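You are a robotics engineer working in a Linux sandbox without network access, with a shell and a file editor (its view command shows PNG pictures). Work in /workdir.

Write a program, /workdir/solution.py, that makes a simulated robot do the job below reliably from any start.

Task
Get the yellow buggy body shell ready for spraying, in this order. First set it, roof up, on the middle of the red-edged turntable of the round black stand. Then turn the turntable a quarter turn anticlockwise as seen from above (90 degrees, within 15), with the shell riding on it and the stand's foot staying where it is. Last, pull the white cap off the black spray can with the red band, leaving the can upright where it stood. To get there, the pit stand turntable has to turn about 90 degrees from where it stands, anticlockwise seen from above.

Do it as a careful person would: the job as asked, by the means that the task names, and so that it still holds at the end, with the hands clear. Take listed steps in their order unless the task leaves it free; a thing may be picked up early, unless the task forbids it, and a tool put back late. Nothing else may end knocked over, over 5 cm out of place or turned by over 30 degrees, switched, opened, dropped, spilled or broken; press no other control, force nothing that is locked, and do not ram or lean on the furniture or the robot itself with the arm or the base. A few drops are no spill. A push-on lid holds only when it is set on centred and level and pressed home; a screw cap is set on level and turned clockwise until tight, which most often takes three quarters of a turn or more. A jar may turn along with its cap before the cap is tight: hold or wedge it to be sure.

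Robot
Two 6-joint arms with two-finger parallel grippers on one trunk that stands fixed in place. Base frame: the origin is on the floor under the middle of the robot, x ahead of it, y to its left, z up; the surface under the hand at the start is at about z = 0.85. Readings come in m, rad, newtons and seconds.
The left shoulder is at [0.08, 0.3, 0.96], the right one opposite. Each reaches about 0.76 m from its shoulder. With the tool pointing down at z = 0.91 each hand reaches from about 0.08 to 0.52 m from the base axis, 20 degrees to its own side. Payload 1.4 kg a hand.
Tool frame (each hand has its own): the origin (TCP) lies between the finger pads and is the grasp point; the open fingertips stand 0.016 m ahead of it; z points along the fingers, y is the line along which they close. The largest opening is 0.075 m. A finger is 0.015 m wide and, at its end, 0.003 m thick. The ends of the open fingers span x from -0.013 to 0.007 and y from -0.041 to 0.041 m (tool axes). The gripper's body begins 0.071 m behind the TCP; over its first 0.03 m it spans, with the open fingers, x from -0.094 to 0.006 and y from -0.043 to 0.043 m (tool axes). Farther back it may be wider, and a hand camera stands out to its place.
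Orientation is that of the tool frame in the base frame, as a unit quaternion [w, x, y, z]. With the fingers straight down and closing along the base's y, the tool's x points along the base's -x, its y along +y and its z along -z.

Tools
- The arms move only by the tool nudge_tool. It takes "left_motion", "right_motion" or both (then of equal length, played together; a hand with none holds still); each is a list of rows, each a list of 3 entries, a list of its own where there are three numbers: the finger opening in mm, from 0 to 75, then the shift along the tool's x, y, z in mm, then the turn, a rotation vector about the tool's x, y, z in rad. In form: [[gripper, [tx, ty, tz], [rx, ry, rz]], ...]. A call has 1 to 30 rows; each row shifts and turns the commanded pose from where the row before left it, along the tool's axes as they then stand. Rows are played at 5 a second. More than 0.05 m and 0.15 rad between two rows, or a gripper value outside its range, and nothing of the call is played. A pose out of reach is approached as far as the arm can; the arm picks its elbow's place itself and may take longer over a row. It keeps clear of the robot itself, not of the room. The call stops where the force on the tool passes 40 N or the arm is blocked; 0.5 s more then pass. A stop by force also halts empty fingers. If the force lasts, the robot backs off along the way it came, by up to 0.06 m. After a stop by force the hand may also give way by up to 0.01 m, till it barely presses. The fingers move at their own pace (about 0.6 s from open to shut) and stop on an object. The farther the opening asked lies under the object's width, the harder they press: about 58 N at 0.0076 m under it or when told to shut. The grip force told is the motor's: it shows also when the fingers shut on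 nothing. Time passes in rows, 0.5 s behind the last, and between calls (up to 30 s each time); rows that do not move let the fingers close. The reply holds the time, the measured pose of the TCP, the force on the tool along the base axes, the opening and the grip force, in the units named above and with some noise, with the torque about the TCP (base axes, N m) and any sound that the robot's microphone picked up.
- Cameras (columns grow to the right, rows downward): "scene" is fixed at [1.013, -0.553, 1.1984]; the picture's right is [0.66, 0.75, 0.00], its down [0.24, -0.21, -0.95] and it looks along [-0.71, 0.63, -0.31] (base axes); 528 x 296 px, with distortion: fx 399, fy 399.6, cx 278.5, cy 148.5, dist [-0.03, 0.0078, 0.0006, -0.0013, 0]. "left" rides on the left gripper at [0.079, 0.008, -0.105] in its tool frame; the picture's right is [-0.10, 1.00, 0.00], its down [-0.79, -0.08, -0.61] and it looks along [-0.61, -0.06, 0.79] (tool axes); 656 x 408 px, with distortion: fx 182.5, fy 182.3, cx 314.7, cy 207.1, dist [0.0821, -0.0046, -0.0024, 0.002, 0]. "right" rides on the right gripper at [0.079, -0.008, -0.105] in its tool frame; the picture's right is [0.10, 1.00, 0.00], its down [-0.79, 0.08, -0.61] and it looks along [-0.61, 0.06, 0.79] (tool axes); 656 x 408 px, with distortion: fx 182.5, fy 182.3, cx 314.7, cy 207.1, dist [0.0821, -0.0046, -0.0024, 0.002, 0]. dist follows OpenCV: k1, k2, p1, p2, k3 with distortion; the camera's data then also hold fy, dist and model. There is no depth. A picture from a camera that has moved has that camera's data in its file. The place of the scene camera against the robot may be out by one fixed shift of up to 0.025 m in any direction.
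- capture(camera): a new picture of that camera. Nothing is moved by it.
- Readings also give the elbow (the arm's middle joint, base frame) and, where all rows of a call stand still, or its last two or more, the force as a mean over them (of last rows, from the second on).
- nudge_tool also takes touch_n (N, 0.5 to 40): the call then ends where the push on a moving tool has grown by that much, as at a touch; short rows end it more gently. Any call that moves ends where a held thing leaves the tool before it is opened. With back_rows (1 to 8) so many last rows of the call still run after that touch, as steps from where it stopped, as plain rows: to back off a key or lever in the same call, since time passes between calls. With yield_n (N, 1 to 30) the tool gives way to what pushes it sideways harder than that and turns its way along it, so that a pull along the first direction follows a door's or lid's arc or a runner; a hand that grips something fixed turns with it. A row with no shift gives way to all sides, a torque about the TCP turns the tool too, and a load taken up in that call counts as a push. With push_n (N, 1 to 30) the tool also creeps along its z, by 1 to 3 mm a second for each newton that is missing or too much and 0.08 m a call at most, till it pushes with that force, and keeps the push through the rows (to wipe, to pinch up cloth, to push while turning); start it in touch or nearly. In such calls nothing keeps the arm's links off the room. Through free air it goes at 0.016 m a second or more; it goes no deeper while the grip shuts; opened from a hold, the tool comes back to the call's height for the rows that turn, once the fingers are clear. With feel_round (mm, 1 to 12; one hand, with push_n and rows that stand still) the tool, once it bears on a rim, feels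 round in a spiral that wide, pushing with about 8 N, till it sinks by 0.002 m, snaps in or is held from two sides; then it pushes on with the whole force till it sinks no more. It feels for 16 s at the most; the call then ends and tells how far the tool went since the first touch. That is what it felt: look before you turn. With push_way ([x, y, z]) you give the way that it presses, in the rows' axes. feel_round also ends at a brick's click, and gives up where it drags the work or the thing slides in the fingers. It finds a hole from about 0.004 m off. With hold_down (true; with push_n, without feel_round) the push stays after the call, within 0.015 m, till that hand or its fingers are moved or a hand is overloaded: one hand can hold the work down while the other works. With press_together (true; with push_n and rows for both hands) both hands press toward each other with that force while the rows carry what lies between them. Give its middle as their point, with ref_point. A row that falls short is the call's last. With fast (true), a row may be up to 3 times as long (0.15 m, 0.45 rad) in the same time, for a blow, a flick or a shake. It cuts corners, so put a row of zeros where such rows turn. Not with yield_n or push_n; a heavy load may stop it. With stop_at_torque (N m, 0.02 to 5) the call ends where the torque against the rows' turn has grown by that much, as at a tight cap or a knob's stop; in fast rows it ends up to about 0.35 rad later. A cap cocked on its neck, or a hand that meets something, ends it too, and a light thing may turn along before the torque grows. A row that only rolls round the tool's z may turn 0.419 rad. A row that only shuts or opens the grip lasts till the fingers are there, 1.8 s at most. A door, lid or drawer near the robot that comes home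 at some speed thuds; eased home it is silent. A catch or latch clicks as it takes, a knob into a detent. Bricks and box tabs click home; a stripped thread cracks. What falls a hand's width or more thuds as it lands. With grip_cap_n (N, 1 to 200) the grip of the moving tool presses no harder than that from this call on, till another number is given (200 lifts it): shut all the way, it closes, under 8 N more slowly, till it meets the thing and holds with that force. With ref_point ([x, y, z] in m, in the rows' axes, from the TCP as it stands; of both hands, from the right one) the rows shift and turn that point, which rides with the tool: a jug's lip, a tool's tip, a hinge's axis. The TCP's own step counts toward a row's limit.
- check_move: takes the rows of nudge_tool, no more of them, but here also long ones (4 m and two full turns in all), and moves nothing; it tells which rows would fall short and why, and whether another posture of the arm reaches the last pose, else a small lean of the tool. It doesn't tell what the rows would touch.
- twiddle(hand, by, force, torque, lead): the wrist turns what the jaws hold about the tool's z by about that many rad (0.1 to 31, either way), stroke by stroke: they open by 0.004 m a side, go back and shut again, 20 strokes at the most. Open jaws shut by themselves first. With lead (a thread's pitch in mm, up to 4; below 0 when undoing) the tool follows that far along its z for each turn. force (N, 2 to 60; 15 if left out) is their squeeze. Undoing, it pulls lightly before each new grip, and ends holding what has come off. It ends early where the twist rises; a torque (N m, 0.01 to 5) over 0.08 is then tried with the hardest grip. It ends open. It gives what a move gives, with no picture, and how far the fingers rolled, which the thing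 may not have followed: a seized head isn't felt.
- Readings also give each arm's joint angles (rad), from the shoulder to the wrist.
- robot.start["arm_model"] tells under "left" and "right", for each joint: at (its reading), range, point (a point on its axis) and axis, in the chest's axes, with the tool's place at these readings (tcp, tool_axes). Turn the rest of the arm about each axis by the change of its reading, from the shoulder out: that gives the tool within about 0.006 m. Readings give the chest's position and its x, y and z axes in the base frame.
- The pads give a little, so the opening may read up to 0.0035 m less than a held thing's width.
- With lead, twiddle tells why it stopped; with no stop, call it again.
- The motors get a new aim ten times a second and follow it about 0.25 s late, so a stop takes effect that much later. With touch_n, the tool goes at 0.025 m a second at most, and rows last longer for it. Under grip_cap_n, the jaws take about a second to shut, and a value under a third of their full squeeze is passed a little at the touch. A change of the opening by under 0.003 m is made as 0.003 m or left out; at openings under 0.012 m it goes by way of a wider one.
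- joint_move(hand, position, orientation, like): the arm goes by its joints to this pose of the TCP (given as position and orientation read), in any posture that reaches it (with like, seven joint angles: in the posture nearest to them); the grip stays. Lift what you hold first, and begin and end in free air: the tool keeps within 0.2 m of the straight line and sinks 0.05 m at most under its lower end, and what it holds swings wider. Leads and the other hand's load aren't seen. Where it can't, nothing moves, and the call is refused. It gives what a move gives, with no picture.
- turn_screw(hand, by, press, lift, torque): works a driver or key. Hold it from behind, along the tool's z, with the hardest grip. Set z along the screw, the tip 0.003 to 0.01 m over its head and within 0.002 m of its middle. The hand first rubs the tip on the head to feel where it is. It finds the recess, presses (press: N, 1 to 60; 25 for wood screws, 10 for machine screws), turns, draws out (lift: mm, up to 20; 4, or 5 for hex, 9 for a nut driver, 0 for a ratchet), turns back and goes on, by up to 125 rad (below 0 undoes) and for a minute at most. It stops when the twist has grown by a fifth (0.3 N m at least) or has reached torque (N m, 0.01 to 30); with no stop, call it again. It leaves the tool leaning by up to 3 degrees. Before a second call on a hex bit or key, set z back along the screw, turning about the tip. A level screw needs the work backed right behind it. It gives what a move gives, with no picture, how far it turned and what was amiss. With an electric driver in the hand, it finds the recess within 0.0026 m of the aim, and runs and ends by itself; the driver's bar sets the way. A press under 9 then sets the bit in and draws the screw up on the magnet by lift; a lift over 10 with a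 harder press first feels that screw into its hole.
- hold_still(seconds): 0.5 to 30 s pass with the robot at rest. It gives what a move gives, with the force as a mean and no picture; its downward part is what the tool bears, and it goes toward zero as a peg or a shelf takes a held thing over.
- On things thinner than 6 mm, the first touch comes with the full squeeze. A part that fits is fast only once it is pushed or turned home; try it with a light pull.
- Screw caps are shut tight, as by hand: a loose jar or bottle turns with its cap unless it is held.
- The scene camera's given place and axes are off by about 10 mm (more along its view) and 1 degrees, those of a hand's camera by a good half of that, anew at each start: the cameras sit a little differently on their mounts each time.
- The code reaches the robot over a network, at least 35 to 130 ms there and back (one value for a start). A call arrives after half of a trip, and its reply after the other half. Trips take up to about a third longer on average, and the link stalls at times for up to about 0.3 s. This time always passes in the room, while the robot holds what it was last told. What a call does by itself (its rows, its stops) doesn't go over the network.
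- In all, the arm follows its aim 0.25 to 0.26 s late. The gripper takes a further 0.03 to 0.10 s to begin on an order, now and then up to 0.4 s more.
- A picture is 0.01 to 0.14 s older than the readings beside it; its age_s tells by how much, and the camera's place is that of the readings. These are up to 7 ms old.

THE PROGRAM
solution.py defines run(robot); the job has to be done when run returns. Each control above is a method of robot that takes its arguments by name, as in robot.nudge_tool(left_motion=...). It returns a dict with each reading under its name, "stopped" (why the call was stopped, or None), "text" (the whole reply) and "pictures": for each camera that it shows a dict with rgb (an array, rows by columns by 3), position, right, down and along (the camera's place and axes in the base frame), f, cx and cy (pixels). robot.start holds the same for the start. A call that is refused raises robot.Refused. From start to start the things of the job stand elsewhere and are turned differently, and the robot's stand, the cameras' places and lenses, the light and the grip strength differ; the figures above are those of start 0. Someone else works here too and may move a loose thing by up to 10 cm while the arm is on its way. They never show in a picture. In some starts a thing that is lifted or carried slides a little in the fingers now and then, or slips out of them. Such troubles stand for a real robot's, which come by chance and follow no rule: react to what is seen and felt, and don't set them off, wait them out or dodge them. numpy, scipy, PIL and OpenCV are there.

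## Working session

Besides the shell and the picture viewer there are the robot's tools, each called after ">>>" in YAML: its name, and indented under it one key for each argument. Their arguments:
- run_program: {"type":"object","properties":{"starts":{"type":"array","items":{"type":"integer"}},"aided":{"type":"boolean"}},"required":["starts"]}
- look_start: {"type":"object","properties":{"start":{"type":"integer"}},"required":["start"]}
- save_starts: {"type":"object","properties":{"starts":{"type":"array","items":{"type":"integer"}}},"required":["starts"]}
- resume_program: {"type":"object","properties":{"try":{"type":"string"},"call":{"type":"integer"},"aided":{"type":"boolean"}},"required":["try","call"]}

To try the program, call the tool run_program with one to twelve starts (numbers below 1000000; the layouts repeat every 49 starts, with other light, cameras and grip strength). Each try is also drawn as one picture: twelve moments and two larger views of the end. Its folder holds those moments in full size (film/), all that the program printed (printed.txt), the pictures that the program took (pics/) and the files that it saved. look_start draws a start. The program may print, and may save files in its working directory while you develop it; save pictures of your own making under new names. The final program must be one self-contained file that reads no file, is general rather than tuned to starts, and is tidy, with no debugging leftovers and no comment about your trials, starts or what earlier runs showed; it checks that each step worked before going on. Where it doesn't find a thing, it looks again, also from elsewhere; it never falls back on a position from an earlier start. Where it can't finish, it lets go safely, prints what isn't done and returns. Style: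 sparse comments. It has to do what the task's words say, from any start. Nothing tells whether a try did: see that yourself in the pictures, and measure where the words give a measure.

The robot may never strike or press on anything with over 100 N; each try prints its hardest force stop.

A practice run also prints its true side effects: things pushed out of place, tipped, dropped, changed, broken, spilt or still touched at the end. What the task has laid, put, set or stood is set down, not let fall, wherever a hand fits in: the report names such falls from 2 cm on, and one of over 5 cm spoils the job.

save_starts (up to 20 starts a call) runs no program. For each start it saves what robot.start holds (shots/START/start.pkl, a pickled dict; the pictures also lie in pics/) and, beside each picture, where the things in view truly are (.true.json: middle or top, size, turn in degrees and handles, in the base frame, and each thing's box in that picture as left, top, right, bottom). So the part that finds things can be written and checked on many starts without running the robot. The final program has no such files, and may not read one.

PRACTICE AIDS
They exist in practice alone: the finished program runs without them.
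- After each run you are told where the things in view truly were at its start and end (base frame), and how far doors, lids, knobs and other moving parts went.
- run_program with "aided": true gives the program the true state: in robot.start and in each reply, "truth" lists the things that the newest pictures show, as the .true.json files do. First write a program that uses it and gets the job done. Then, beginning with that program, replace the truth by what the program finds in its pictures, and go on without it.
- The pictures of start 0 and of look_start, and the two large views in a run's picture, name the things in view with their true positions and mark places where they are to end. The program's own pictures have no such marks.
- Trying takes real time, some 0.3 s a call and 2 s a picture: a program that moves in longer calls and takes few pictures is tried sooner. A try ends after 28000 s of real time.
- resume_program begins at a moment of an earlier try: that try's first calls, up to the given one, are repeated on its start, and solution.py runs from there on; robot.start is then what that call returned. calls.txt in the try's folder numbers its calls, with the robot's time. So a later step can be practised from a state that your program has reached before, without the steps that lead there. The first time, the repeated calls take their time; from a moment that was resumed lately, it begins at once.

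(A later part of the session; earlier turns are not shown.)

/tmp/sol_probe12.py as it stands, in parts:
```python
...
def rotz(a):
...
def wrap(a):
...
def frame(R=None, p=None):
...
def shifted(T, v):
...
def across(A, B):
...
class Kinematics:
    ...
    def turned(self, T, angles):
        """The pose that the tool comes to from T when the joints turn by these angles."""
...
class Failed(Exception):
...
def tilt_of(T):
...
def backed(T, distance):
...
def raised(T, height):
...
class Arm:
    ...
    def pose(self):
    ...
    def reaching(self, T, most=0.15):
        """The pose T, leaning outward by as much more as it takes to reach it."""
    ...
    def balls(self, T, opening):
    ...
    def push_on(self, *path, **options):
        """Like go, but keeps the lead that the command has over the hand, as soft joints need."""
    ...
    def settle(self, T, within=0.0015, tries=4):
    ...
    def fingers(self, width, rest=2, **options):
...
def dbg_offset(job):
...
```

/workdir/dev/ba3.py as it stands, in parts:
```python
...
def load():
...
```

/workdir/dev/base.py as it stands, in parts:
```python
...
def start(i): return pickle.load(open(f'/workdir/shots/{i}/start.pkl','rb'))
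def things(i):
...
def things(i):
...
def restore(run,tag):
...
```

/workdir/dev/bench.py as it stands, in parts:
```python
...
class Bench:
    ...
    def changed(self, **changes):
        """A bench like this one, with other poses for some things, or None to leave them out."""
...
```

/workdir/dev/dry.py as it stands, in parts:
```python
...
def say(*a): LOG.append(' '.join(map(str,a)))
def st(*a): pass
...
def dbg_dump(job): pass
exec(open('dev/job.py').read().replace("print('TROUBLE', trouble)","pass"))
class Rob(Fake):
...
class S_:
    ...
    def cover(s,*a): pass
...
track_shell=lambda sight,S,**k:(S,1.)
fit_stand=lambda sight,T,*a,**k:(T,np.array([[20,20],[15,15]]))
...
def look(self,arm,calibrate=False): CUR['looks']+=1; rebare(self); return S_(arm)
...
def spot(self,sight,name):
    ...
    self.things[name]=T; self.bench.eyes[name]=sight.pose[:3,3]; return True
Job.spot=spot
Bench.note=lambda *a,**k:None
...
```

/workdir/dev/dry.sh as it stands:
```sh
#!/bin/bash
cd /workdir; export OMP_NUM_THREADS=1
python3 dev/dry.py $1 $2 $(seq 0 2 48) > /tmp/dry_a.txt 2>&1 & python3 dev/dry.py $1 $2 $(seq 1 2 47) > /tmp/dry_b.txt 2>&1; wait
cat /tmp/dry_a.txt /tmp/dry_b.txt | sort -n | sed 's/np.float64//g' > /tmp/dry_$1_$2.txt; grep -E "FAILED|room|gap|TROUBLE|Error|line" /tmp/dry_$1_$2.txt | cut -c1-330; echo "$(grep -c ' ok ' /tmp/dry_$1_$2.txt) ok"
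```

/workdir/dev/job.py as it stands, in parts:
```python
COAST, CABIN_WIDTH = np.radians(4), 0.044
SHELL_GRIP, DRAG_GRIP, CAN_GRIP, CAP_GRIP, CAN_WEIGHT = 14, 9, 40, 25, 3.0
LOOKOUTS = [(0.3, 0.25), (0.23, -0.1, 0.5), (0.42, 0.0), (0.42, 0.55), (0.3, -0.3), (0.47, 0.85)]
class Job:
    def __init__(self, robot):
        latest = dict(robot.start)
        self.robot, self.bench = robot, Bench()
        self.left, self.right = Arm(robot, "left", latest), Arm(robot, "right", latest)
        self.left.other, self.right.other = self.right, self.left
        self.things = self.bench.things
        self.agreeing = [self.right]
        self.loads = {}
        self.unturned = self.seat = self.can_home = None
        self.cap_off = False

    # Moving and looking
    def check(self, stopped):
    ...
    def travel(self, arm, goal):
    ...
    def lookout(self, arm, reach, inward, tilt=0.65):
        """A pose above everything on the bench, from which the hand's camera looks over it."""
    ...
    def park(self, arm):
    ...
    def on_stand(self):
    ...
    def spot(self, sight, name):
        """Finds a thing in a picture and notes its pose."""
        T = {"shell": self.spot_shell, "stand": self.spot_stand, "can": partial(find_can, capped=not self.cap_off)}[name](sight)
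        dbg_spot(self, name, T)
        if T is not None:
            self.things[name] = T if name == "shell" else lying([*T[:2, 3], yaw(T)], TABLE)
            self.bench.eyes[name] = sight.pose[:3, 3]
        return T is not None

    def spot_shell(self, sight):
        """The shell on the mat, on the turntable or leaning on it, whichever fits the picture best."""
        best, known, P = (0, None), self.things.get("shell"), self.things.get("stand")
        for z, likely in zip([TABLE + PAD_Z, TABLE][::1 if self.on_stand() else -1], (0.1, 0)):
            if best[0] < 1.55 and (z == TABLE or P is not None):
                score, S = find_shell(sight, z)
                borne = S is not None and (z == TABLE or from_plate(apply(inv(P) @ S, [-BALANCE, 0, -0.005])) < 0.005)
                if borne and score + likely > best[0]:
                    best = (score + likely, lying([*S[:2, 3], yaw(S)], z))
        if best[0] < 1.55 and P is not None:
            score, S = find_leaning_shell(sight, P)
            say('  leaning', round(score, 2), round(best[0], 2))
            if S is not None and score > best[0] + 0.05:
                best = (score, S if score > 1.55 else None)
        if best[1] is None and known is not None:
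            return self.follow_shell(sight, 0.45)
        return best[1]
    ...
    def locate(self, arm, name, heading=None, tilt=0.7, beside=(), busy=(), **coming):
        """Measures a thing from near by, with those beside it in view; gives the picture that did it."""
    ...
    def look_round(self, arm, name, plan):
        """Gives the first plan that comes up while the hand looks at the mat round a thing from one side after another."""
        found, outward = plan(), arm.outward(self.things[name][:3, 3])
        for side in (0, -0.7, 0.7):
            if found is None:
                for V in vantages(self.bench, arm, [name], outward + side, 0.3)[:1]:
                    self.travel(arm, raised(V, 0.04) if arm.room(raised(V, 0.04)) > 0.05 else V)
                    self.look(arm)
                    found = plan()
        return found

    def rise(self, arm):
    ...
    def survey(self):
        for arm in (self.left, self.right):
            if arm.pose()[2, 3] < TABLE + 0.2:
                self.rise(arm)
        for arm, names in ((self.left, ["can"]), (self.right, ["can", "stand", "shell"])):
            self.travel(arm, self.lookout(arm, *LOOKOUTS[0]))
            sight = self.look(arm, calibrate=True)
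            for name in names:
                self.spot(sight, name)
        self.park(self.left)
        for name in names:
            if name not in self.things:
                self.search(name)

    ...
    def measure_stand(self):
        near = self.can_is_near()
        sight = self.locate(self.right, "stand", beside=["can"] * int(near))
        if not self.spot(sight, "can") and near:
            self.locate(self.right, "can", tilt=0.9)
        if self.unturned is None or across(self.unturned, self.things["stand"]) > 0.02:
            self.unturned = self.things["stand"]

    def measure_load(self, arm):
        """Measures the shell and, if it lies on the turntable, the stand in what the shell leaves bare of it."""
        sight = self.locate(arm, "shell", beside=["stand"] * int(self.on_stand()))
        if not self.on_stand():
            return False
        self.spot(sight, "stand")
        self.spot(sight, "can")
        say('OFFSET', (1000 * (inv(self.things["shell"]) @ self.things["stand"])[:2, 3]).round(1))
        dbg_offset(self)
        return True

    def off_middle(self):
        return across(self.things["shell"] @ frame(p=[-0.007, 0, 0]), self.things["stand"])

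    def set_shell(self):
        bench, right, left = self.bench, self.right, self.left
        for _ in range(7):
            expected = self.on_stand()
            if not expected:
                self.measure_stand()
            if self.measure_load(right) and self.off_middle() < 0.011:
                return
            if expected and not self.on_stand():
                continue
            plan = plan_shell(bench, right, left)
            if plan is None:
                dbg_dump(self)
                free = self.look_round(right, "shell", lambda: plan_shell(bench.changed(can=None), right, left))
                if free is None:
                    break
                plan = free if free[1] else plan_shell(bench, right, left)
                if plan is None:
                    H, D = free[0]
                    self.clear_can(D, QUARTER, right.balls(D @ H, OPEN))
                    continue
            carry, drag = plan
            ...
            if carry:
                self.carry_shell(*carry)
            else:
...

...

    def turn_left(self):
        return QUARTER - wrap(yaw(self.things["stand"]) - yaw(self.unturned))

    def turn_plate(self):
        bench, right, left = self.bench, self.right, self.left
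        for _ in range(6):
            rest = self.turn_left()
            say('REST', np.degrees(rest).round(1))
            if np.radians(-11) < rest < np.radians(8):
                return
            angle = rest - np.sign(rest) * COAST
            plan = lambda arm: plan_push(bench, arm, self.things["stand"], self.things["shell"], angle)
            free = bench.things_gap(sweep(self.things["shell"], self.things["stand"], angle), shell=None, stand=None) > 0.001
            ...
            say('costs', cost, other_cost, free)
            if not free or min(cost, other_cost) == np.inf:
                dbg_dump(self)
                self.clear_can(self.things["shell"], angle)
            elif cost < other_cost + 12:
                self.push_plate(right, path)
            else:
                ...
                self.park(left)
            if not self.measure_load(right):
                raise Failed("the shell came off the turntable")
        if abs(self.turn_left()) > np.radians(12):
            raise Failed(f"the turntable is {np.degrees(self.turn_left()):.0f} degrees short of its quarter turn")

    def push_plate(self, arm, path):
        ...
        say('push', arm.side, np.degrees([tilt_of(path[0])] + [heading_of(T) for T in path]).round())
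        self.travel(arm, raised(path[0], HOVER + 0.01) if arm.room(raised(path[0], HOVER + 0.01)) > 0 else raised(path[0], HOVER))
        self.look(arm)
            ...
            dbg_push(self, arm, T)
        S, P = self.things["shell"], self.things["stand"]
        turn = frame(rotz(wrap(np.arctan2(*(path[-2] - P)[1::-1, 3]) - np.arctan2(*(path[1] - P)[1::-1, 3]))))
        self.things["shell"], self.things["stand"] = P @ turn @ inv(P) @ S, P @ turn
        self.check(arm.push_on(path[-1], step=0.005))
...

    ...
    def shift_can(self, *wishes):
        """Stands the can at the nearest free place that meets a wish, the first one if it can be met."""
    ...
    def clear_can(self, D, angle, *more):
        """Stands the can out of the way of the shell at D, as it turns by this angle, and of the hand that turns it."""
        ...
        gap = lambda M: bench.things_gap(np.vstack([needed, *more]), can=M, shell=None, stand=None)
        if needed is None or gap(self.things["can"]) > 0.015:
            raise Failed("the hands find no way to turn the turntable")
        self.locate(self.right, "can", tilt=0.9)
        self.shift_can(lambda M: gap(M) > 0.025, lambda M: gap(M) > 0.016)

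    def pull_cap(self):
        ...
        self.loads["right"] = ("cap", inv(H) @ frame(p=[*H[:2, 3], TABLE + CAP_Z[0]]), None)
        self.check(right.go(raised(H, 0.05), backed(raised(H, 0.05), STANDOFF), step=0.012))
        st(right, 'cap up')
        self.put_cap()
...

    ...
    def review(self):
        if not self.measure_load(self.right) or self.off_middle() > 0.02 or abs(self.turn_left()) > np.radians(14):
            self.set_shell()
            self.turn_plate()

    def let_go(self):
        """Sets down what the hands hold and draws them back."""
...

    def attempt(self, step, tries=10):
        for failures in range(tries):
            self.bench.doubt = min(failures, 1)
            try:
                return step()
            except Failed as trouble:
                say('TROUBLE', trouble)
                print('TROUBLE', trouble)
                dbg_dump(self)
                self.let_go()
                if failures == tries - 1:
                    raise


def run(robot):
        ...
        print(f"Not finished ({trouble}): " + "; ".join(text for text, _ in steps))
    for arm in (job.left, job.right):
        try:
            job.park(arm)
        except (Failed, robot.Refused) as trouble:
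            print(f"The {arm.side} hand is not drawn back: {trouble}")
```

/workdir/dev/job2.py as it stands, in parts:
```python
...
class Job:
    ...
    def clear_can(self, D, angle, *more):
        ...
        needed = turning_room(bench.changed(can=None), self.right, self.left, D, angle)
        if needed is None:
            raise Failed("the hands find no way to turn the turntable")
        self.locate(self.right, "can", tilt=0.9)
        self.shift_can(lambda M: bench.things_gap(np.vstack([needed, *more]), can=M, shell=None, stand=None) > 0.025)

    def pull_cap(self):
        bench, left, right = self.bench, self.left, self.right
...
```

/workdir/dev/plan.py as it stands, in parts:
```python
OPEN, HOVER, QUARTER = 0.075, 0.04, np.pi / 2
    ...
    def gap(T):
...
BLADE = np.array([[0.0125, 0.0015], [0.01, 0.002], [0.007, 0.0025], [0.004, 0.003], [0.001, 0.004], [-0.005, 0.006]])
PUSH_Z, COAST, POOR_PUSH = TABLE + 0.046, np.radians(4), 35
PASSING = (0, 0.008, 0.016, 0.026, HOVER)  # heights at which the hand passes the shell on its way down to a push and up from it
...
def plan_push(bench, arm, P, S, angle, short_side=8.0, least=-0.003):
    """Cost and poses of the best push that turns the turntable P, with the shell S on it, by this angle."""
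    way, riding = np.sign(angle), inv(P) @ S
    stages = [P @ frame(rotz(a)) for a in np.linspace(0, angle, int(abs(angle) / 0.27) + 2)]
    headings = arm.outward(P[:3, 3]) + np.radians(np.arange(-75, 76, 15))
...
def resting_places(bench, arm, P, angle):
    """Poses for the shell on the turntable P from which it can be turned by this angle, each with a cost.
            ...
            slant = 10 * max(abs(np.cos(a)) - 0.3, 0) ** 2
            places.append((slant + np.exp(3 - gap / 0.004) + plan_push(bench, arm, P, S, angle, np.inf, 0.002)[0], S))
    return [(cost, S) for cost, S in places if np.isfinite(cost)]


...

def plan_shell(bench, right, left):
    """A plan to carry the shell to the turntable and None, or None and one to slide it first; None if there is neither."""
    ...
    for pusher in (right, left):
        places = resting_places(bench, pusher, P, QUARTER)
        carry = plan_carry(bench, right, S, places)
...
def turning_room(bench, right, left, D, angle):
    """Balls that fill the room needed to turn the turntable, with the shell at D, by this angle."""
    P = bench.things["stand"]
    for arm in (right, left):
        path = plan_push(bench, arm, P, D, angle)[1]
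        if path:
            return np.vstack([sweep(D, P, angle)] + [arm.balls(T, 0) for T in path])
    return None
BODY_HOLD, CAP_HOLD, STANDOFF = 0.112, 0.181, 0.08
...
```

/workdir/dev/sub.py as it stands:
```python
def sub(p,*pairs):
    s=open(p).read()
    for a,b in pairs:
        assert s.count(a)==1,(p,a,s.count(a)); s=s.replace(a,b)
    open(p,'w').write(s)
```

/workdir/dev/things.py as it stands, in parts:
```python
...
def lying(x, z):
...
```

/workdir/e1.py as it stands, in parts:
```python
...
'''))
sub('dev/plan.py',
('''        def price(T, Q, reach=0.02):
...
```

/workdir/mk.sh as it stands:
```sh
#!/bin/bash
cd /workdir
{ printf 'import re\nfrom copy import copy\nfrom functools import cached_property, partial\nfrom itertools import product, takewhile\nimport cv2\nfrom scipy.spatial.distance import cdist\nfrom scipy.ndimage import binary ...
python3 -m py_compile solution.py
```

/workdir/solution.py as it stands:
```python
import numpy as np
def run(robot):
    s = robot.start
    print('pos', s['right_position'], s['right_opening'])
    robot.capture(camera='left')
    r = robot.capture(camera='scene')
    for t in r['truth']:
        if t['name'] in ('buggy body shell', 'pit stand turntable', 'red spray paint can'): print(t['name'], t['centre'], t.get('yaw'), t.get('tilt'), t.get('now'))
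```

```bash
cd /workdir && export OMP_NUM_THREADS=1 && cat > e2.py <<'EOF'
import sys; sys.path.insert(0,'dev')
from sub import sub
sub('dev/plan.py',
('PUSH_Z, COAST, POOR_PUSH = TABLE + 0.046, np.radians(4), 35','PUSH_Z, COAST, POOR_PUSH = TABLE + 0.046, np.radians(4), 28'),
('''    way, riding = np.sign(angle), inv(P) @ S
''','''    if not angle:
        return 0, []
    way, riding = np.sign(angle), inv(P) @ S
'''),
('''            places.append((slant + np.exp(3 - gap / 0.004) + plan_push(bench, arm, P, S, angle, np.inf, 0.002)[0], S))
    return [(cost, S) for cost, S in places if np.isfinite(cost)]
''','''            push = plan_push(bench, arm, P, S, angle, np.inf if angle > 0 else 8, 0.002)[0]
            if push < POOR_PUSH - 5:
                places.append((slant + np.exp(3 - gap / 0.004) + push, S))
    return places
'''),
('def plan_shell(bench, right, left):','def plan_shell(bench, right, left, angle):'),
('resting_places(bench, pusher, P, QUARTER)','resting_places(bench, pusher, P, angle)'),
('''    for arm in (right, left):
        path = plan_push(bench, arm, P, D, angle)[1]
        if path:
''','''    for arm in (right, left):
        cost, path = plan_push(bench, arm, P, D, angle)
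        if cost < POOR_PUSH:
'''))
sub('dev/job.py',
('COAST, CABIN_WIDTH = np.radians(4), 0.044\nSHELL_GRIP,','CABIN_WIDTH = 0.044\nSHELL_GRIP,'),
('''        self.unturned = self.seat = self.can_home = None
        self.cap_off = False
''','''        self.unturned = self.seat = self.can_home = self.can_spread = None
        self.pushed = self.cap_off = False
        self.ridden_from = np.inf
'''),
('''            self.bench.eyes[name] = sight.pose[:3, 3]
        return T is not None

''','''            self.bench.eyes[name] = sight.pose[:3, 3]
            if name == "can":
                to = (T - sight.pose)[:2, 3]
                self.can_spread = 0.004 ** 2 * np.eye(2) + 0.01 * (to @ to) * np.outer(to, to)
        return T is not None

    def glimpse_can(self, sight):
        """Weighs a chance view of the can against earlier ones: from afar, its bearing is much surer than its distance."""
        known, spread = self.things.get("can"), self.can_spread
        seen = self.spot(sight, "can")
        if seen and known is not None:
            miss, weight = (known - self.things["can"])[:2, 3], np.linalg.inv(spread + self.can_spread)
            if miss @ weight @ miss < 25:
                self.things["can"] = shifted(self.things["can"], [*self.can_spread @ weight @ miss, 0])
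                self.can_spread = self.can_spread @ weight @ spread + 0.003 ** 2 * np.eye(2)
            say('  fused', self.things["can"][:2, 3].round(4))
        return seen

'''),
('''        for arm, names in ((self.left, ["can"]), (self.right, ["can", "stand", "shell"])):
            self.travel(arm, self.lookout(arm, *LOOKOUTS[0]))
            sight = self.look(arm, calibrate=True)
            for name in names:
                self.spot(sight, name)
        self.park(self.left)
        for name in names:
''','''        for arm in (self.left, self.right):
            self.travel(arm, self.lookout(arm, *LOOKOUTS[0]))
            sight = self.look(arm, calibrate=True)
            self.glimpse_can(sight)
        self.spot(sight, "stand")
        self.spot(sight, "shell")
        self.park(self.left)
        for name in ("can", "stand", "shell"):
'''),
('''        if not self.spot(sight, "can") and near:
            self.locate(self.right, "can", tilt=0.9)
        if self.unturned is None or across(self.unturned, self.things["stand"]) > 0.02:
''','''        if not self.glimpse_can(sight) and near:
            self.locate(self.right, "can", tilt=0.9)
        if self.unturned is None or not self.pushed and across(self.unturned, self.things["stand"]) > 0.02:
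'''),
('''        if not self.on_stand():
            return False
        self.spot(sight, "stand")
        self.spot(sight, "can")
''','''        if not self.on_stand():
            self.ridden_from = np.inf
            return
        self.spot(sight, "stand")
        self.glimpse_can(sight)
        self.ridden_from = min(self.ridden_from, self.turned())
'''),
('''        dbg_offset(self)
        return True

    def off_middle(self):
        return across(self.things["shell"] @ frame(p=[-0.007, 0, 0]), self.things["stand"])

    def set_shell(self):
        bench, right, left = self.bench, self.right, self.left
        for _ in range(7):
''','''        dbg_offset(self)

    def is_set(self, within):
        """Whether the shell lies on the middle of the turntable, and so that a finger gets at the turntable's edge."""
        S, P = self.things["shell"], self.things["stand"]
        centred = self.on_stand() and across(S @ frame(p=[-0.007, 0, 0]), P) < within
        return centred and turning_room(self.bench.changed(can=None), self.right, self.left, S, self.next_turn()) is not None

    def set_shell(self):
        bench, right, left = self.bench, self.right, self.left
        for k in range(7):
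'''),
('''            if self.measure_load(right) and self.off_middle() < 0.011:
                return
''','''            self.measure_load()
            if self.is_set(0.0085 + 0.0005 * k + 0.002 * bench.doubt):
                return
'''),
('def measure_load(self, arm):','def measure_load(self):'),
('''        sight = self.locate(arm, "shell", beside=["stand"] * int(self.on_stand()))''','''        sight = self.locate(self.right, "shell", beside=["stand"] * int(self.on_stand()))'''),
('''            plan = plan_shell(bench, right, left)
            if plan is None:
''','''            angle = self.next_turn()
            plan = plan_shell(bench, right, left, angle)
            if plan is None:
'''),
('plan_shell(bench.changed(can=None), right, left))','plan_shell(bench.changed(can=None), right, left, angle))'),
('free if free[1] else plan_shell(bench, right, left)','free if free[1] else plan_shell(bench, right, left, angle)'),
('self.clear_can(D, QUARTER, right.balls(D @ H, OPEN))','self.clear_can(D, angle, right.balls(D @ H, OPEN))'),
('''    def turn_left(self):
        return QUARTER - wrap(yaw(self.things["stand"]) - yaw(self.unturned))

    def turn_plate(self):
        bench, right, left = self.bench, self.right, self.left
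        for _ in range(6):
            rest = self.turn_left()
            say('REST', np.degrees(rest).round(1))
            if np.radians(-11) < rest < np.radians(8):
                return
            angle = rest - np.sign(rest) * COAST
''','''    def turned(self):
        return wrap(yaw(self.things["stand"]) - yaw(self.unturned))

    def next_turn(self):
        """How far to push the turntable now. If it has turned without the shell on it, it first goes back."""
        rest = (QUARTER if min(self.ridden_from, self.turned()) < np.radians(12) else 0) - self.turned()
        return 0 if np.radians(-11) < rest < np.radians(8) else rest - np.sign(rest) * COAST

    def turn_plate(self):
        bench, right, left = self.bench, self.right, self.left
        if bench.doubt:
            self.measure_load()
        for _ in range(6):
            if not self.is_set(0.014):
                self.set_shell()
            angle = self.next_turn()
            say('TURNED', np.degrees(self.turned()).round(1), 'next', np.degrees(angle).round(1))
            if not angle:
                return
'''),
('''            if not free or min(cost, other_cost) == np.inf:''','''            if not free or min(cost, other_cost) > POOR_PUSH:'''),
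('''            elif cost < other_cost + 12:''','''            elif cost < min(other_cost + 12, POOR_PUSH):'''),
('''            if not self.measure_load(right):
                raise Failed("the shell came off the turntable")
        if abs(self.turn_left()) > np.radians(12):
            raise Failed(f"the turntable is {np.degrees(self.turn_left()):.0f} degrees short of its quarter turn")
''','''            self.measure_load()
        if not self.on_stand() or abs(self.turned() - QUARTER) > np.radians(12):
            raise Failed(f"the turntable stands at {np.degrees(self.turned()):.0f} degrees")
'''),
('''        self.look(arm)
        arm.fingers(0, grip_cap_n=200)
        arm.settle(raised(path[0], 0.03), within=0.002, tries=2)
''','''        S, P, sight = self.things["shell"], self.things["stand"], self.look(arm)
        turn = frame(rotz(wrap(np.arctan2(*(path[-2] - P)[1::-1, 3]) - np.arctan2(*(path[1] - P)[1::-1, 3]))))
        shown = track_shell(sight, S)[1] > 0.3
        sight.cover(HULL + WING, S)
        Q, counts = fit_stand(sight, P, (10, 7, 5, 3, 3))
        say('  hover', shown, counts.tolist(), (1000 * (Q - P)[:2, 3]).round(1))
        if counts[1, 0] >= 8 and across(Q, P) < 0.01:
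            path = [shifted(T, (Q - P)[:3, 3] * [1, 1, 0]) for T in path]
        elif not shown:
            raise Failed("the stand is no longer where it was seen")
        self.pushed = True
        arm.fingers(0, grip_cap_n=200)
        arm.settle(raised(path[0], 0.03), within=0.002, tries=2)
'''),
('''        S, P = self.things["shell"], self.things["stand"]
        turn = frame(rotz(wrap(np.arctan2(*(path[-2] - P)[1::-1, 3]) - np.arctan2(*(path[1] - P)[1::-1, 3]))))
        self.things["shell"], self.things["stand"] = P @ turn''','''        self.things["shell"], self.things["stand"] = P @ turn'''),
('''        if needed is None or gap(self.things["can"]) > 0.015:
            raise Failed("the hands find no way to turn the turntable")
        self.locate(self.right, "can", tilt=0.9)
        self.shift_can(lambda M: gap(M) > 0.025, lambda M: gap(M) > 0.016)
''','''        if needed is None:
            raise Failed("the hands find no way to turn the turntable")
        self.locate(self.right, "can", tilt=0.9)
        if gap(self.things["can"]) < 0.015:
            self.shift_can(lambda M: gap(M) > 0.025, lambda M: gap(M) > 0.016)
'''),
('''        self.check(right.go(raised(H, 0.05), backed(raised(H, 0.05), STANDOFF), step=0.012))
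''','''        # The cap's rim has to clear the nozzle before the hand draws back.
        right.settle(right.reaching(raised(H, 0.05)), within=0.006, tries=3)
        st(right, 'cap lifted')
        self.check(right.push_on(backed(right.pose(), STANDOFF), step=0.012))
'''),
('''        if not self.measure_load(self.right) or self.off_middle() > 0.02 or abs(self.turn_left()) > np.radians(14):
            self.set_shell()
            self.turn_plate()
''','''        self.measure_load()
        if not self.is_set(0.016) or abs(self.turned() - QUARTER) > np.radians(13):
            self.turn_plate()
'''))
EOF
python e2.py && grep -n "turn_left\|off_middle\|measure_load" dev/job.py dev/dry.py dev/probe*.py | cut -c1-140; sed -i 's/^Job.spot=spot/Job.spot=spot; Job.glimpse_can=lambda self,sight:self.spot(sight,"can")/' dev/dry.py; time dev/dry.sh 4 -; grep -c SHIFT /tmp/dry_4_-.txt; grep SHIFT /tmp/dry_4_-.txt | cut -c1-150
```

```text
dev/job.py:230:    def measure_load(self):
dev/job.py:254:            self.measure_load()
dev/job.py:410:            self.measure_load()
dev/job.py:432:            self.measure_load()
dev/job.py:669:        self.measure_load()
dev/probe14.py:3:    job = Job(robot); arm = job.right; job.attempt(job.survey); job.measure_load(arm)
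dev/probe14.py:19:            if stopped: job.measure_load(arm)
dev/probe14.py:22:            try: job.measure_load(arm)
dev/probe15.py:3:    job = Job(robot); arm = job.right; job.attempt(job.survey); job.measure_load(arm)
dev/probe15.py:19:            if stopped: job.measure_load(arm)
dev/probe15.py:22:            try: job.measure_load(arm)
dev/probe16.py:3:    job = Job(robot); arm = job.right; job.attempt(job.survey); job.measure_load(arm)
dev/probe16.py:24:            if stopped: job.measure_load(arm)
dev/probe16.py:27:            try: job.measure_load(arm)
dev/probe17.py:3:    job = Job(robot); arm = job.right; job.attempt(job.survey); job.measure_load(arm)
dev/probe17.py:19:            if stopped: job.measure_load(arm)
dev/probe17.py:22:            try: job.measure_load(arm)
9  ok 175s cpu 12 gap ((-0.005), 'left', ['survey', 'rise']) ['plan None drag']
16  ok 168s cpu 8 gap ((0.002), 'left', ['survey', 'rise']) 
21  ok 171s cpu 15 gap ((-0.001), 'right', ['push_plate', 'travel']) ['plan None drag']
41  ok 152s cpu 6 gap ((0.001), 'right', ['push_plate', 'travel']) 
49 ok
12
7  ok 205s cpu 10 ['SHIFT [-0.06  -0.045]']
11  ok 209s cpu 9 ['SHIFT [-0.045 -0.03 ]']
12  ok 214s cpu 9 ['SHIFT [-0.105 -0.06 ]']
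13  ok 209s cpu 10 ['SHIFT [-0.045 -0.03 ]']
17  ok 209s cpu 11 ['SHIFT [0.015 0.06 ]']
18  ok 229s cpu 10 ['SHIFT [-0.015 -0.075]']
19  ok 218s cpu 13 ['SHIFT [0.   0.03]']
25  ok 213s cpu 11 ['SHIFT [-0.075 -0.06 ]']
33  ok 217s cpu 9 ['SHIFT [-0.075 -0.045]']
35  ok 219s cpu 11 ['SHIFT [0.    0.045]']
36  ok 204s cpu 8 ['SHIFT [-0.045 -0.045]']
45  ok 217s cpu 9 ['SHIFT [-0.06 -0.06]']
real	4m33.882s
user	8m36.608s
sys	0m3.935s
```

```bash
cd /workdir && export OMP_NUM_THREADS=1 && python - <<'EOF'
import sys; sys.path.insert(0,'dev')
from sub import sub
sub('dev/job.py',
('''        self.pushed = True
        arm.fingers(0, grip_cap_n=200)
''','''        self.pushed = True
'''),
('''        self.travel(arm, raised(path[0], HOVER + 0.01) if arm.room''','''        arm.fingers(0, grip_cap_n=200)
        self.travel(arm, raised(path[0], HOVER + 0.01) if arm.room'''))
EOF
python3 dev/dry.py 4 - 21 41 9 | sed 's/np.float64//g' & cat > t151.py <<'EOF'
exec(open('dev/base.py').read())
B,L,R,z=restore('060_start2019',2)
S,P=B.things['shell'],B.things['stand']
for angle in (0,-np.radians(81)):
    t=time.time(); p=plan_shell(B,R,L,angle); print(angle,p and (np.degrees([tilt_of(p[0][0]),yaw(p[0][1])]).round()),time.time()-t)
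    for arm in (R,L): print(arm.side,[(round(c,1),round(np.degrees(yaw(D)))) for c,D in resting_places(B,arm,P,angle)])
EOF
python t151.py | sed 's/np.float64//g'; wait; sed -n '/def rise/,/def survey/p' dev/job.py | head -3
```

```text
0 [53. -5.] 0.16625642776489258
right [((4.0), 125), ((1.3), 135), ((0.4), 145), ((0.0), 155), ((0.0), 165), ((0.0), 175), ((0.0), -175), ((0.0), -165), ((0.4), -155), ((1.2), -145), ((2.2), -135), ((2.2), -55), ((1.2), -45), ((0.5), -35), ((0.0), -25), ((0.0), -15), ((0.0), -5), ((0.0), 5), ((0.0), 15), ((0.4), 25), ((1.2), 35), ((2.2), 45)]
left [((4.0), 125), ((1.3), 135), ((0.4), 145), ((0.0), 155), ((0.0), 165), ((0.0), 175), ((0.0), -175), ((0.0), -165), ((0.4), -155), ((1.2), -145), ((2.2), -135), ((2.2), -55), ((1.2), -45), ((0.5), -35), ((0.0), -25), ((0.0), -15), ((0.0), -5), ((0.0), 5), ((0.0), 15), ((0.4), 25), ((1.2), 35), ((2.2), 45)]
-1.413716694115407 [53. 35.] 3.3000881671905518
right [((19.7), 135), ((16.0), 145), ((15.2), 155), ((16.8), 165), ((20.9), 175), ((20.9), -155), ((14.7), -145), ((13.7), -135), ((24.3), -55), ((16.7), -45), ((13.8), -35), ((13.0), -25), ((14.7), -15), ((21.7), -5), ((16.9), 25), ((13.2), 35)]
left [((21.2), 135), ((17.5), 145), ((16.3), 155), ((18.2), 165), ((22.9), 175), ((18.1), -45), ((15.3), -35), ((14.5), -25)]
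21  ok 171s cpu 14 ['plan None drag']
41  ok 152s cpu 5 
9  ok 175s cpu 10 gap ((-0.005), 'left', ['survey', 'rise']) ['plan None drag']
    def rise(self, arm):
        """Lifts the hand from its start. Where the bench reaches behind it, the can may stand there, so it swings outward first."""
        side, shoulder, T = np.sign(arm.kin.base[1]), frame(p=arm.kin.base), raised(arm.pose(), 0.03)
```

```bash
cd /workdir && grep -l "arm_model\|start.pkl" dev/probe*.py; cat dev/probe13.py; cat > dev/probe18.py <<'EOF'
_run = run
def run(robot):
    s = pickle.load(open('/workdir/shots/2019/start.pkl', 'rb'))
    now = dict(robot.start); pics = {}
    for c in ('left', 'right'):
        r = robot.capture(camera=c); pics[c] = r['pictures'][c]
    robot.start = {**s, **{k: v for k, v in now.items() if k != 'pictures'}, **{k: v for k, v in r.items() if k != 'pictures'}, 'pictures': pics}
    init = Job.__init__
    def new(self, robot):
        init(self, robot); self.unturned = lying([0.57, -0.05, 0], TABLE); self.pushed = True
        self.things['stand'] = lying([0.572, -0.049, np.radians(85)], TABLE); self.bench.eyes['stand'] = np.array([0.4, -0.2, 1.05])
    Job.__init__ = new
    _run(robot)
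EOF
./mk.sh job probe18
```

```text
_send2 = Arm.send
def _watched(self, commands, *a, **k):
    A, q, op = self.reading(), np.array(self.latest[self.side + '_joint angles']), self.opening()
    r = _send2(self, commands, *a, **k)
    if self.side == 'right' and 0.035 < op < 0.055 and self.grip == 0 and len(commands):
        B = self.reading()
        say('CARRY', self.latest['time_s'], 'moved', (1000 * (B - A)[:3, 3]).round(), 'head', np.degrees([heading_of(A), heading_of(B)]).round(), 'tilt', np.degrees([tilt_of(A), tilt_of(B)]).round(), 'op', op, self.opening(), 'q', q.round(2), np.round(self.latest['right_joint angles'], 2), (r or '')[:18])
    return r
Arm.send = _watched
def run(robot):
    job = Job(robot)
    try:
        job.attempt(job.survey); job.attempt(job.set_shell)
    except Failed as e: print('FAILED', e)
```

>>> save_starts:
  starts: [2019]

```text
shots/2019: start.pkl, pics/000_scene.true.json, pics/000_right.true.json, pics/000_left.true.json
```

>>> resume_program:
  try: "060_start2019"
  call: 97
  aided: true

```text
start 2019: the program ran to its end; ended at 453 s after 163 calls; force stops 0; side effects: none; picture: runs/066_start2019/film.png
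truly, at the start (base frame, m): buggy body shell middle [0.544, -0.255, 0.872], turned -172.0 degrees; pit stand top top [0.57, -0.05, 0.902], turned -90.0 degrees; pit stand turntable middle [0.57, -0.05, 0.897], turned to -0.0 degrees (shut 0.0, open 360.0); red spray paint can middle [0.501, 0.094, 0.939], turned -168.0 degrees; lid middle [0.501, 0.094, 1.023], turned -168.0 degrees; pit stand middle [0.57, -0.05, 0.871], turned -90.0 degrees; kitchen scale tare button middle [0.704, 0.185, 0.869], slid to -0.0 (shut 0.0, open 0.002); ribbed front wheel middle [0.738, -0.352, 0.877], turned -3.0 degrees; front suspension arm middle [0.736, -0.386, 0.875], turned to -0.1 degrees (shut -2.0, open 11.0); front suspension arm middle [0.738, -0.463, 0.875], turned to -0.1 degrees (shut -2.0, open 11.0); steering bellcrank middle [0.764, -0.414, 0.872], turned to -0.0 degrees (shut -25.0, open 25.0); steering bellcrank middle [0.765, -0.434, 0.872], turned to -0.0 degrees (shut -25.0, open 25.0); tie rod middle [0.755, -0.468, 0.877], slid to -0.0 (shut -0.007, open 0.007); kitchen scale middle [0.79, 0.24, 0.859], turned -90.0 degrees; pliers middle [0.688, 0.008, 0.858], turned -84.0 degrees; ribbed front wheel middle [0.74, -0.5, 0.877], turned 0.0 degrees
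truly, at the end (base frame, m): buggy body shell middle [0.591, -0.042, 0.924], turned 117.0 degrees; pit stand top top [0.584, -0.047, 0.902], turned -6.0 degrees; pit stand turntable middle [0.584, -0.047, 0.897], turned to 76.0 degrees (shut 0.0, open 360.0); red spray paint can middle [0.501, 0.094, 0.939], turned -169.0 degrees; lid middle [0.482, -0.189, 0.876], turned 143.0 degrees
truly, parts that move: pit stand turntable turns from 0 (shut) to 360 (open) degrees: -0 at the start, -0 to 91.6 on the way, 76 at the end; kitchen scale tare button slides from 0 (shut) to 2 (open) mm: -0 at the start, -0 to -0 on the way, -0 at the end; front suspension arm turns from -2 (shut) to 11 (open) degrees: -0.1 at the start, -0.1 to -0.1 on the way, -0.1 at the end; front suspension arm turns from -2 (shut) to 11 (open) degrees: -0.1 at the start, -0.1 to -0.1 on the way, -0.1 at the end; steering bellcrank turns from -25 (shut) to 25 (open) degrees: -0 at the start, -0 to -0 on the way, -0 at the end; steering bellcrank turns from -25 (shut) to 25 (open) degrees: -0 at the start, -0 to -0 on the way, -0 at the end; tie rod slides from -7 (shut) to 7 (open) mm: -0 at the start, -0 to -0 on the way, -0 at the end; servo tester switch slides from 0 (shut) to 8 (open) mm: 0 at the start, 0 to 0 on the way, 0 at the end
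```

```bash
cd /workdir && grep -v "^#\|  back\|push err" runs/066_start2019/log.txt | cut -c1-150 | head -100
```

```text
===== the bench is not surveyed 193.3
  spot can [0.5066 0.0901 0.8507] -0.0 | err [ 5.6 -3.9] -0.0 tilt 0
  spot can [0.5019 0.0968 0.8518] 0.0 | err [0.9 2.8] 0.0 tilt 0
  fused [0.5008 0.0939]
  spot stand MISS
  leaning 1.78 0
  spot shell [ 0.5567 -0.0746  0.8884] -15.4 | err [-4.3 13.4] 1.6 tilt 42
===== the shell is not set on the turntable 217.7
counts [[0, 0], [9, 12]] dyaw -8.6 match 0.0 0
  spot stand [ 0.5753 -0.0522  0.85  ] 85.0 | err [-2.7 -5.2] -6.5 tilt 0
  spot can [0.5039 0.0912 0.8487] 0.0 | err [ 2.9 -2.8] 0.0 tilt 0
  fused [0.5029 0.0936]
  leaning 1.8 0
  spot shell [ 0.5678 -0.0744  0.8839] -16.9 | err [ 6.8 13.6] 0.1 tilt 42
plan [53. 35.] None
counts [[4, 6], [14, 15]] dyaw -11.5 match 0.46 65
  spot stand [ 0.5795 -0.0564  0.85  ] 85.0 | err [ 1.5 -9.4] -6.5 tilt 0
follow share 0.48 shift [-0.9  0.1 -0.4] 1.0
  spot shell [ 0.567  -0.0739  0.8837] -16.9 | err [ 6.  14.1] 0.1 tilt 42
pinched dz -2.0 right t 259.9 p [ 0.5481 -0.0986  0.9126] lead [ 2.8  1.7 -4.8] F [-1.3 -0.7  1.4] op 0.0422 
  watch op 0.0422 share 0.5 [[8, 17], [19, 20]] stand [ 0.9 -1.3] miss [-2.6 -1.9 -2.4] [-1.1 -3.6  0.8] | true [-5.9 -0.5  2. ] tilt 7 yaw -1.6
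  miss [-0.3 -3.3 -2.5]
above [0.1 0.4 6. ]
down2 [1.2 0.6 1.7]
  spot shell [ 0.5911 -0.043   0.902 ] 33.5 | err [5.1 2. ] -0.5 tilt 0
counts [[2, 4], [17, 18]] dyaw 5.7 match 0.33 111
  spot stand [ 0.581  -0.0455  0.85  ] 85.0 | err [3.  1.5] -5.1 tilt 0
  spot can [0.505  0.0948 0.8502] 0.0 | err [4.  0.8] 0.0 tilt 0
  fused [0.5038 0.094 ]
OFFSET [-9.8  3.5]
TRUE OFFSET [-7.8  2.8] rel 124 tilt 0
===== the turntable is not turned 282.0
TURNED 85.0 next -81.0
costs 23.53333899866395 inf True
push right [60. 71. 71. 71. 71. 71. 71. 56. 41. 41.]
  hover True [[6, 14], [14, 17]] [ 0.3 -1. ]
  spot shell [ 0.5835 -0.0498  0.902 ] -53.7 | err [6.5 2.2] 0.3 tilt 0
counts [[3, 11], [15, 18]] dyaw 4.6 match 0.97 358
  spot stand [ 0.5795 -0.0437  0.85  ] 0.0 | err [6.5 1.3] -4.6 tilt 0
  spot can [0.5074 0.0943 0.8506] 0.0 | err [6.4 0.3] 0.0 tilt 0
  fused [0.5055 0.0938]
OFFSET [-7.4  0.3]
TRUE OFFSET [-8.   0.9] rel 121 tilt 0
TURNED 0.0 next 86.0
costs 15.661590878964141 inf True
push right [52. 41. 41. 41. 56. 71. 71. 71. 71. 71.]
  hover True [[8, 20], [17, 18]] [-0.6 -3.5]
  spot shell [ 0.5954 -0.0409  0.902 ] 27.9 | err [4.4 1.1] 0.9 tilt 0
counts [[6, 10], [18, 18]] dyaw 1.7 match 0.86 233
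  spot stand [ 0.5872 -0.0478  0.85  ] 82.5 | err [ 3.2 -0.8] 6.5 tilt 0
  spot can MISS
OFFSET [-10.5  -2.3]
TRUE OFFSET [-8.5 -1.3] rel 131 tilt 0
TURNED 82.5 next 0.0
===== the cap is not off the can 357.0
  spot can [0.504  0.0951 0.8498] -0.0 | err [3.  1.1] -0.0 tilt 0
  spot can [0.5028 0.0952 0.8489] 0.0 | err [1.8 1.2] 0.0 tilt 0
holds [-73.  62.  63.]
  spot can [0.507 0.093 0.85 ] 0.0 | err [ 6. -1.] 0.0 tilt 0
track [ 2.9 -2.1] lean [-0.   0.2]
  spot can [0.5013 0.0895 0.85  ] 0.0 | err [ 0.3 -4.5] 0.0 tilt 0
track [-2.7 -5.6] lean [-0.5  0.3]
  spot can [0.5004 0.0878 0.85  ] 0.0 | err [-0.6 -6.2] 0.0 tilt 0
track [-0.9 -1.7] lean [-0.6  0.3]
took left t 384.8 p [0.4998 0.0915 0.9602] lead [ 3.5  0.4 -1.1] F [-1.7 -0.2 -0.4] op 0.065 
took right t 394.3 p [0.5062 0.0952 1.0316] lead [ 4.1 -0.5 -4.3] F [-3.4 -1.6 -0.7] op 0.0646 
   SEND left 396.9 lead [-25.3   3.8 -64.7] 0.29 | 
press left t 396.9 p [0.5027 0.0989 0.9561] lead [-25.3   3.8 -64.7] F [ 0.7  0.2 11.2] op 0.065 
   SEND right 399.1 lead [ 8.5  7.2 44.5] 0.138 | 
pull 0 False right t 399.1 p [0.5056 0.0964 1.0337] lead [ 8.5  7.2 44.5] F [-1.5 -1.3 -5.2] op 0.0646 
   SEND right 400.4 lead [ 3.6  0.5 18.6] 0.053 | heard: pop
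pull 0.08 True right t 400.4 p [0.5103 0.103  1.0599] lead [ 3.6  0.5 18.6] F [-0.2  0.4 -1.5] op 0.0646 
  truth [([0.502, 0.094, 0.939], 0), ([0.504, 0.104, 1.05], 5)]
cap lifted right t 405.8 p [0.5061 0.0947 1.0807] lead [ 3.2  1.1 -5.4] F [3.6 2.3 4.3] op 0.0646 
cap up right t 407.8 p [0.4763 0.0362 1.1072] lead [-0.3 -3.5  4. ] F [3.4 2.4 0.8] op 0.0646 
  truth [([0.502, 0.094, 0.939], 0), ([0.482, -0.186, 0.923], 9)]
cap down right t 418.0 p [ 0.4884 -0.1891  0.8839] lead [ -3.   -3.4 -12.2] F [-0.2 -0.6  1.3] op 0.065 
  truth [([0.502, 0.094, 0.94], 0), ([0.483, -0.188, 0.877], 2)]
  truth [([0.502, 0.094, 0.94], 0), ([0.482, -0.189, 0.876], 0)]
  truth [([0.501, 0.094, 0.939], 0), ([0.482, -0.189, 0.876], 0)]
===== the can is not seen upright at its place 432.8
  spot can [0.5049 0.0971 0.8489] -0.0 | err [3.9 3.1] -0.0 tilt 0
===== the shell is not seen in place at the end 441.9
  spot shell [ 0.5969 -0.0425  0.902 ] 27.7 | err [ 5.9 -0.5] 0.7 tilt 0
counts [[6, 11], [17, 18]] dyaw 0.6 match 0.85 206
  spot stand [ 0.5886 -0.0493  0.85  ] 82.6 | err [ 4.6 -2.3] 6.6 tilt 0
  spot can MISS
OFFSET [-10.6  -2.2]
TRUE OFFSET [-8.5 -1.3] rel 131 tilt 0
```

```bash
cd /workdir && export OMP_NUM_THREADS=1 && python - <<'EOF'
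import sys; sys.path.insert(0,'dev')
from sub import sub
sub('dev/job.py',
('np.radians(-11) < rest < np.radians(8) else','np.radians(-11) < rest < np.radians(6.5) else'),
('''            try:
                return step()
            except Failed as trouble:
                say('TROUBLE', trouble)
                print('TROUBLE', trouble)
                dbg_dump(self)
                self.let_go()
                if failures == tries - 1:
                    raise
''','''            try:
                if failures:
                    self.let_go()
                return step()
            except (Failed, self.robot.Refused) as trouble:
                say('TROUBLE', trouble)
                print('TROUBLE', trouble)
                dbg_dump(self)
                if failures == tries - 1:
                    raise
'''),
('''    def attempt(self, step, tries=10):
''','''    def leave(self):
        self.let_go()
        self.park(self.left)
        self.park(self.right)

    def attempt(self, step, tries=10):
'''),
('''    for arm in (job.left, job.right):
        try:
            job.park(arm)
        except (Failed, robot.Refused) as trouble:
            print(f"The {arm.side} hand is not drawn back: {trouble}")
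''','''    try:
        job.attempt(job.leave, 3)
    except (Failed, robot.Refused) as trouble:
        print(f"The hands are not drawn back ({trouble})")
'''))
EOF
python3 dev/dry.py 4 - 0 17 && ./mk.sh job
```

```text
0  ok 151s cpu 7 
17  ok 209s cpu 10 ['SHIFT [0.015 0.06 ]']
```

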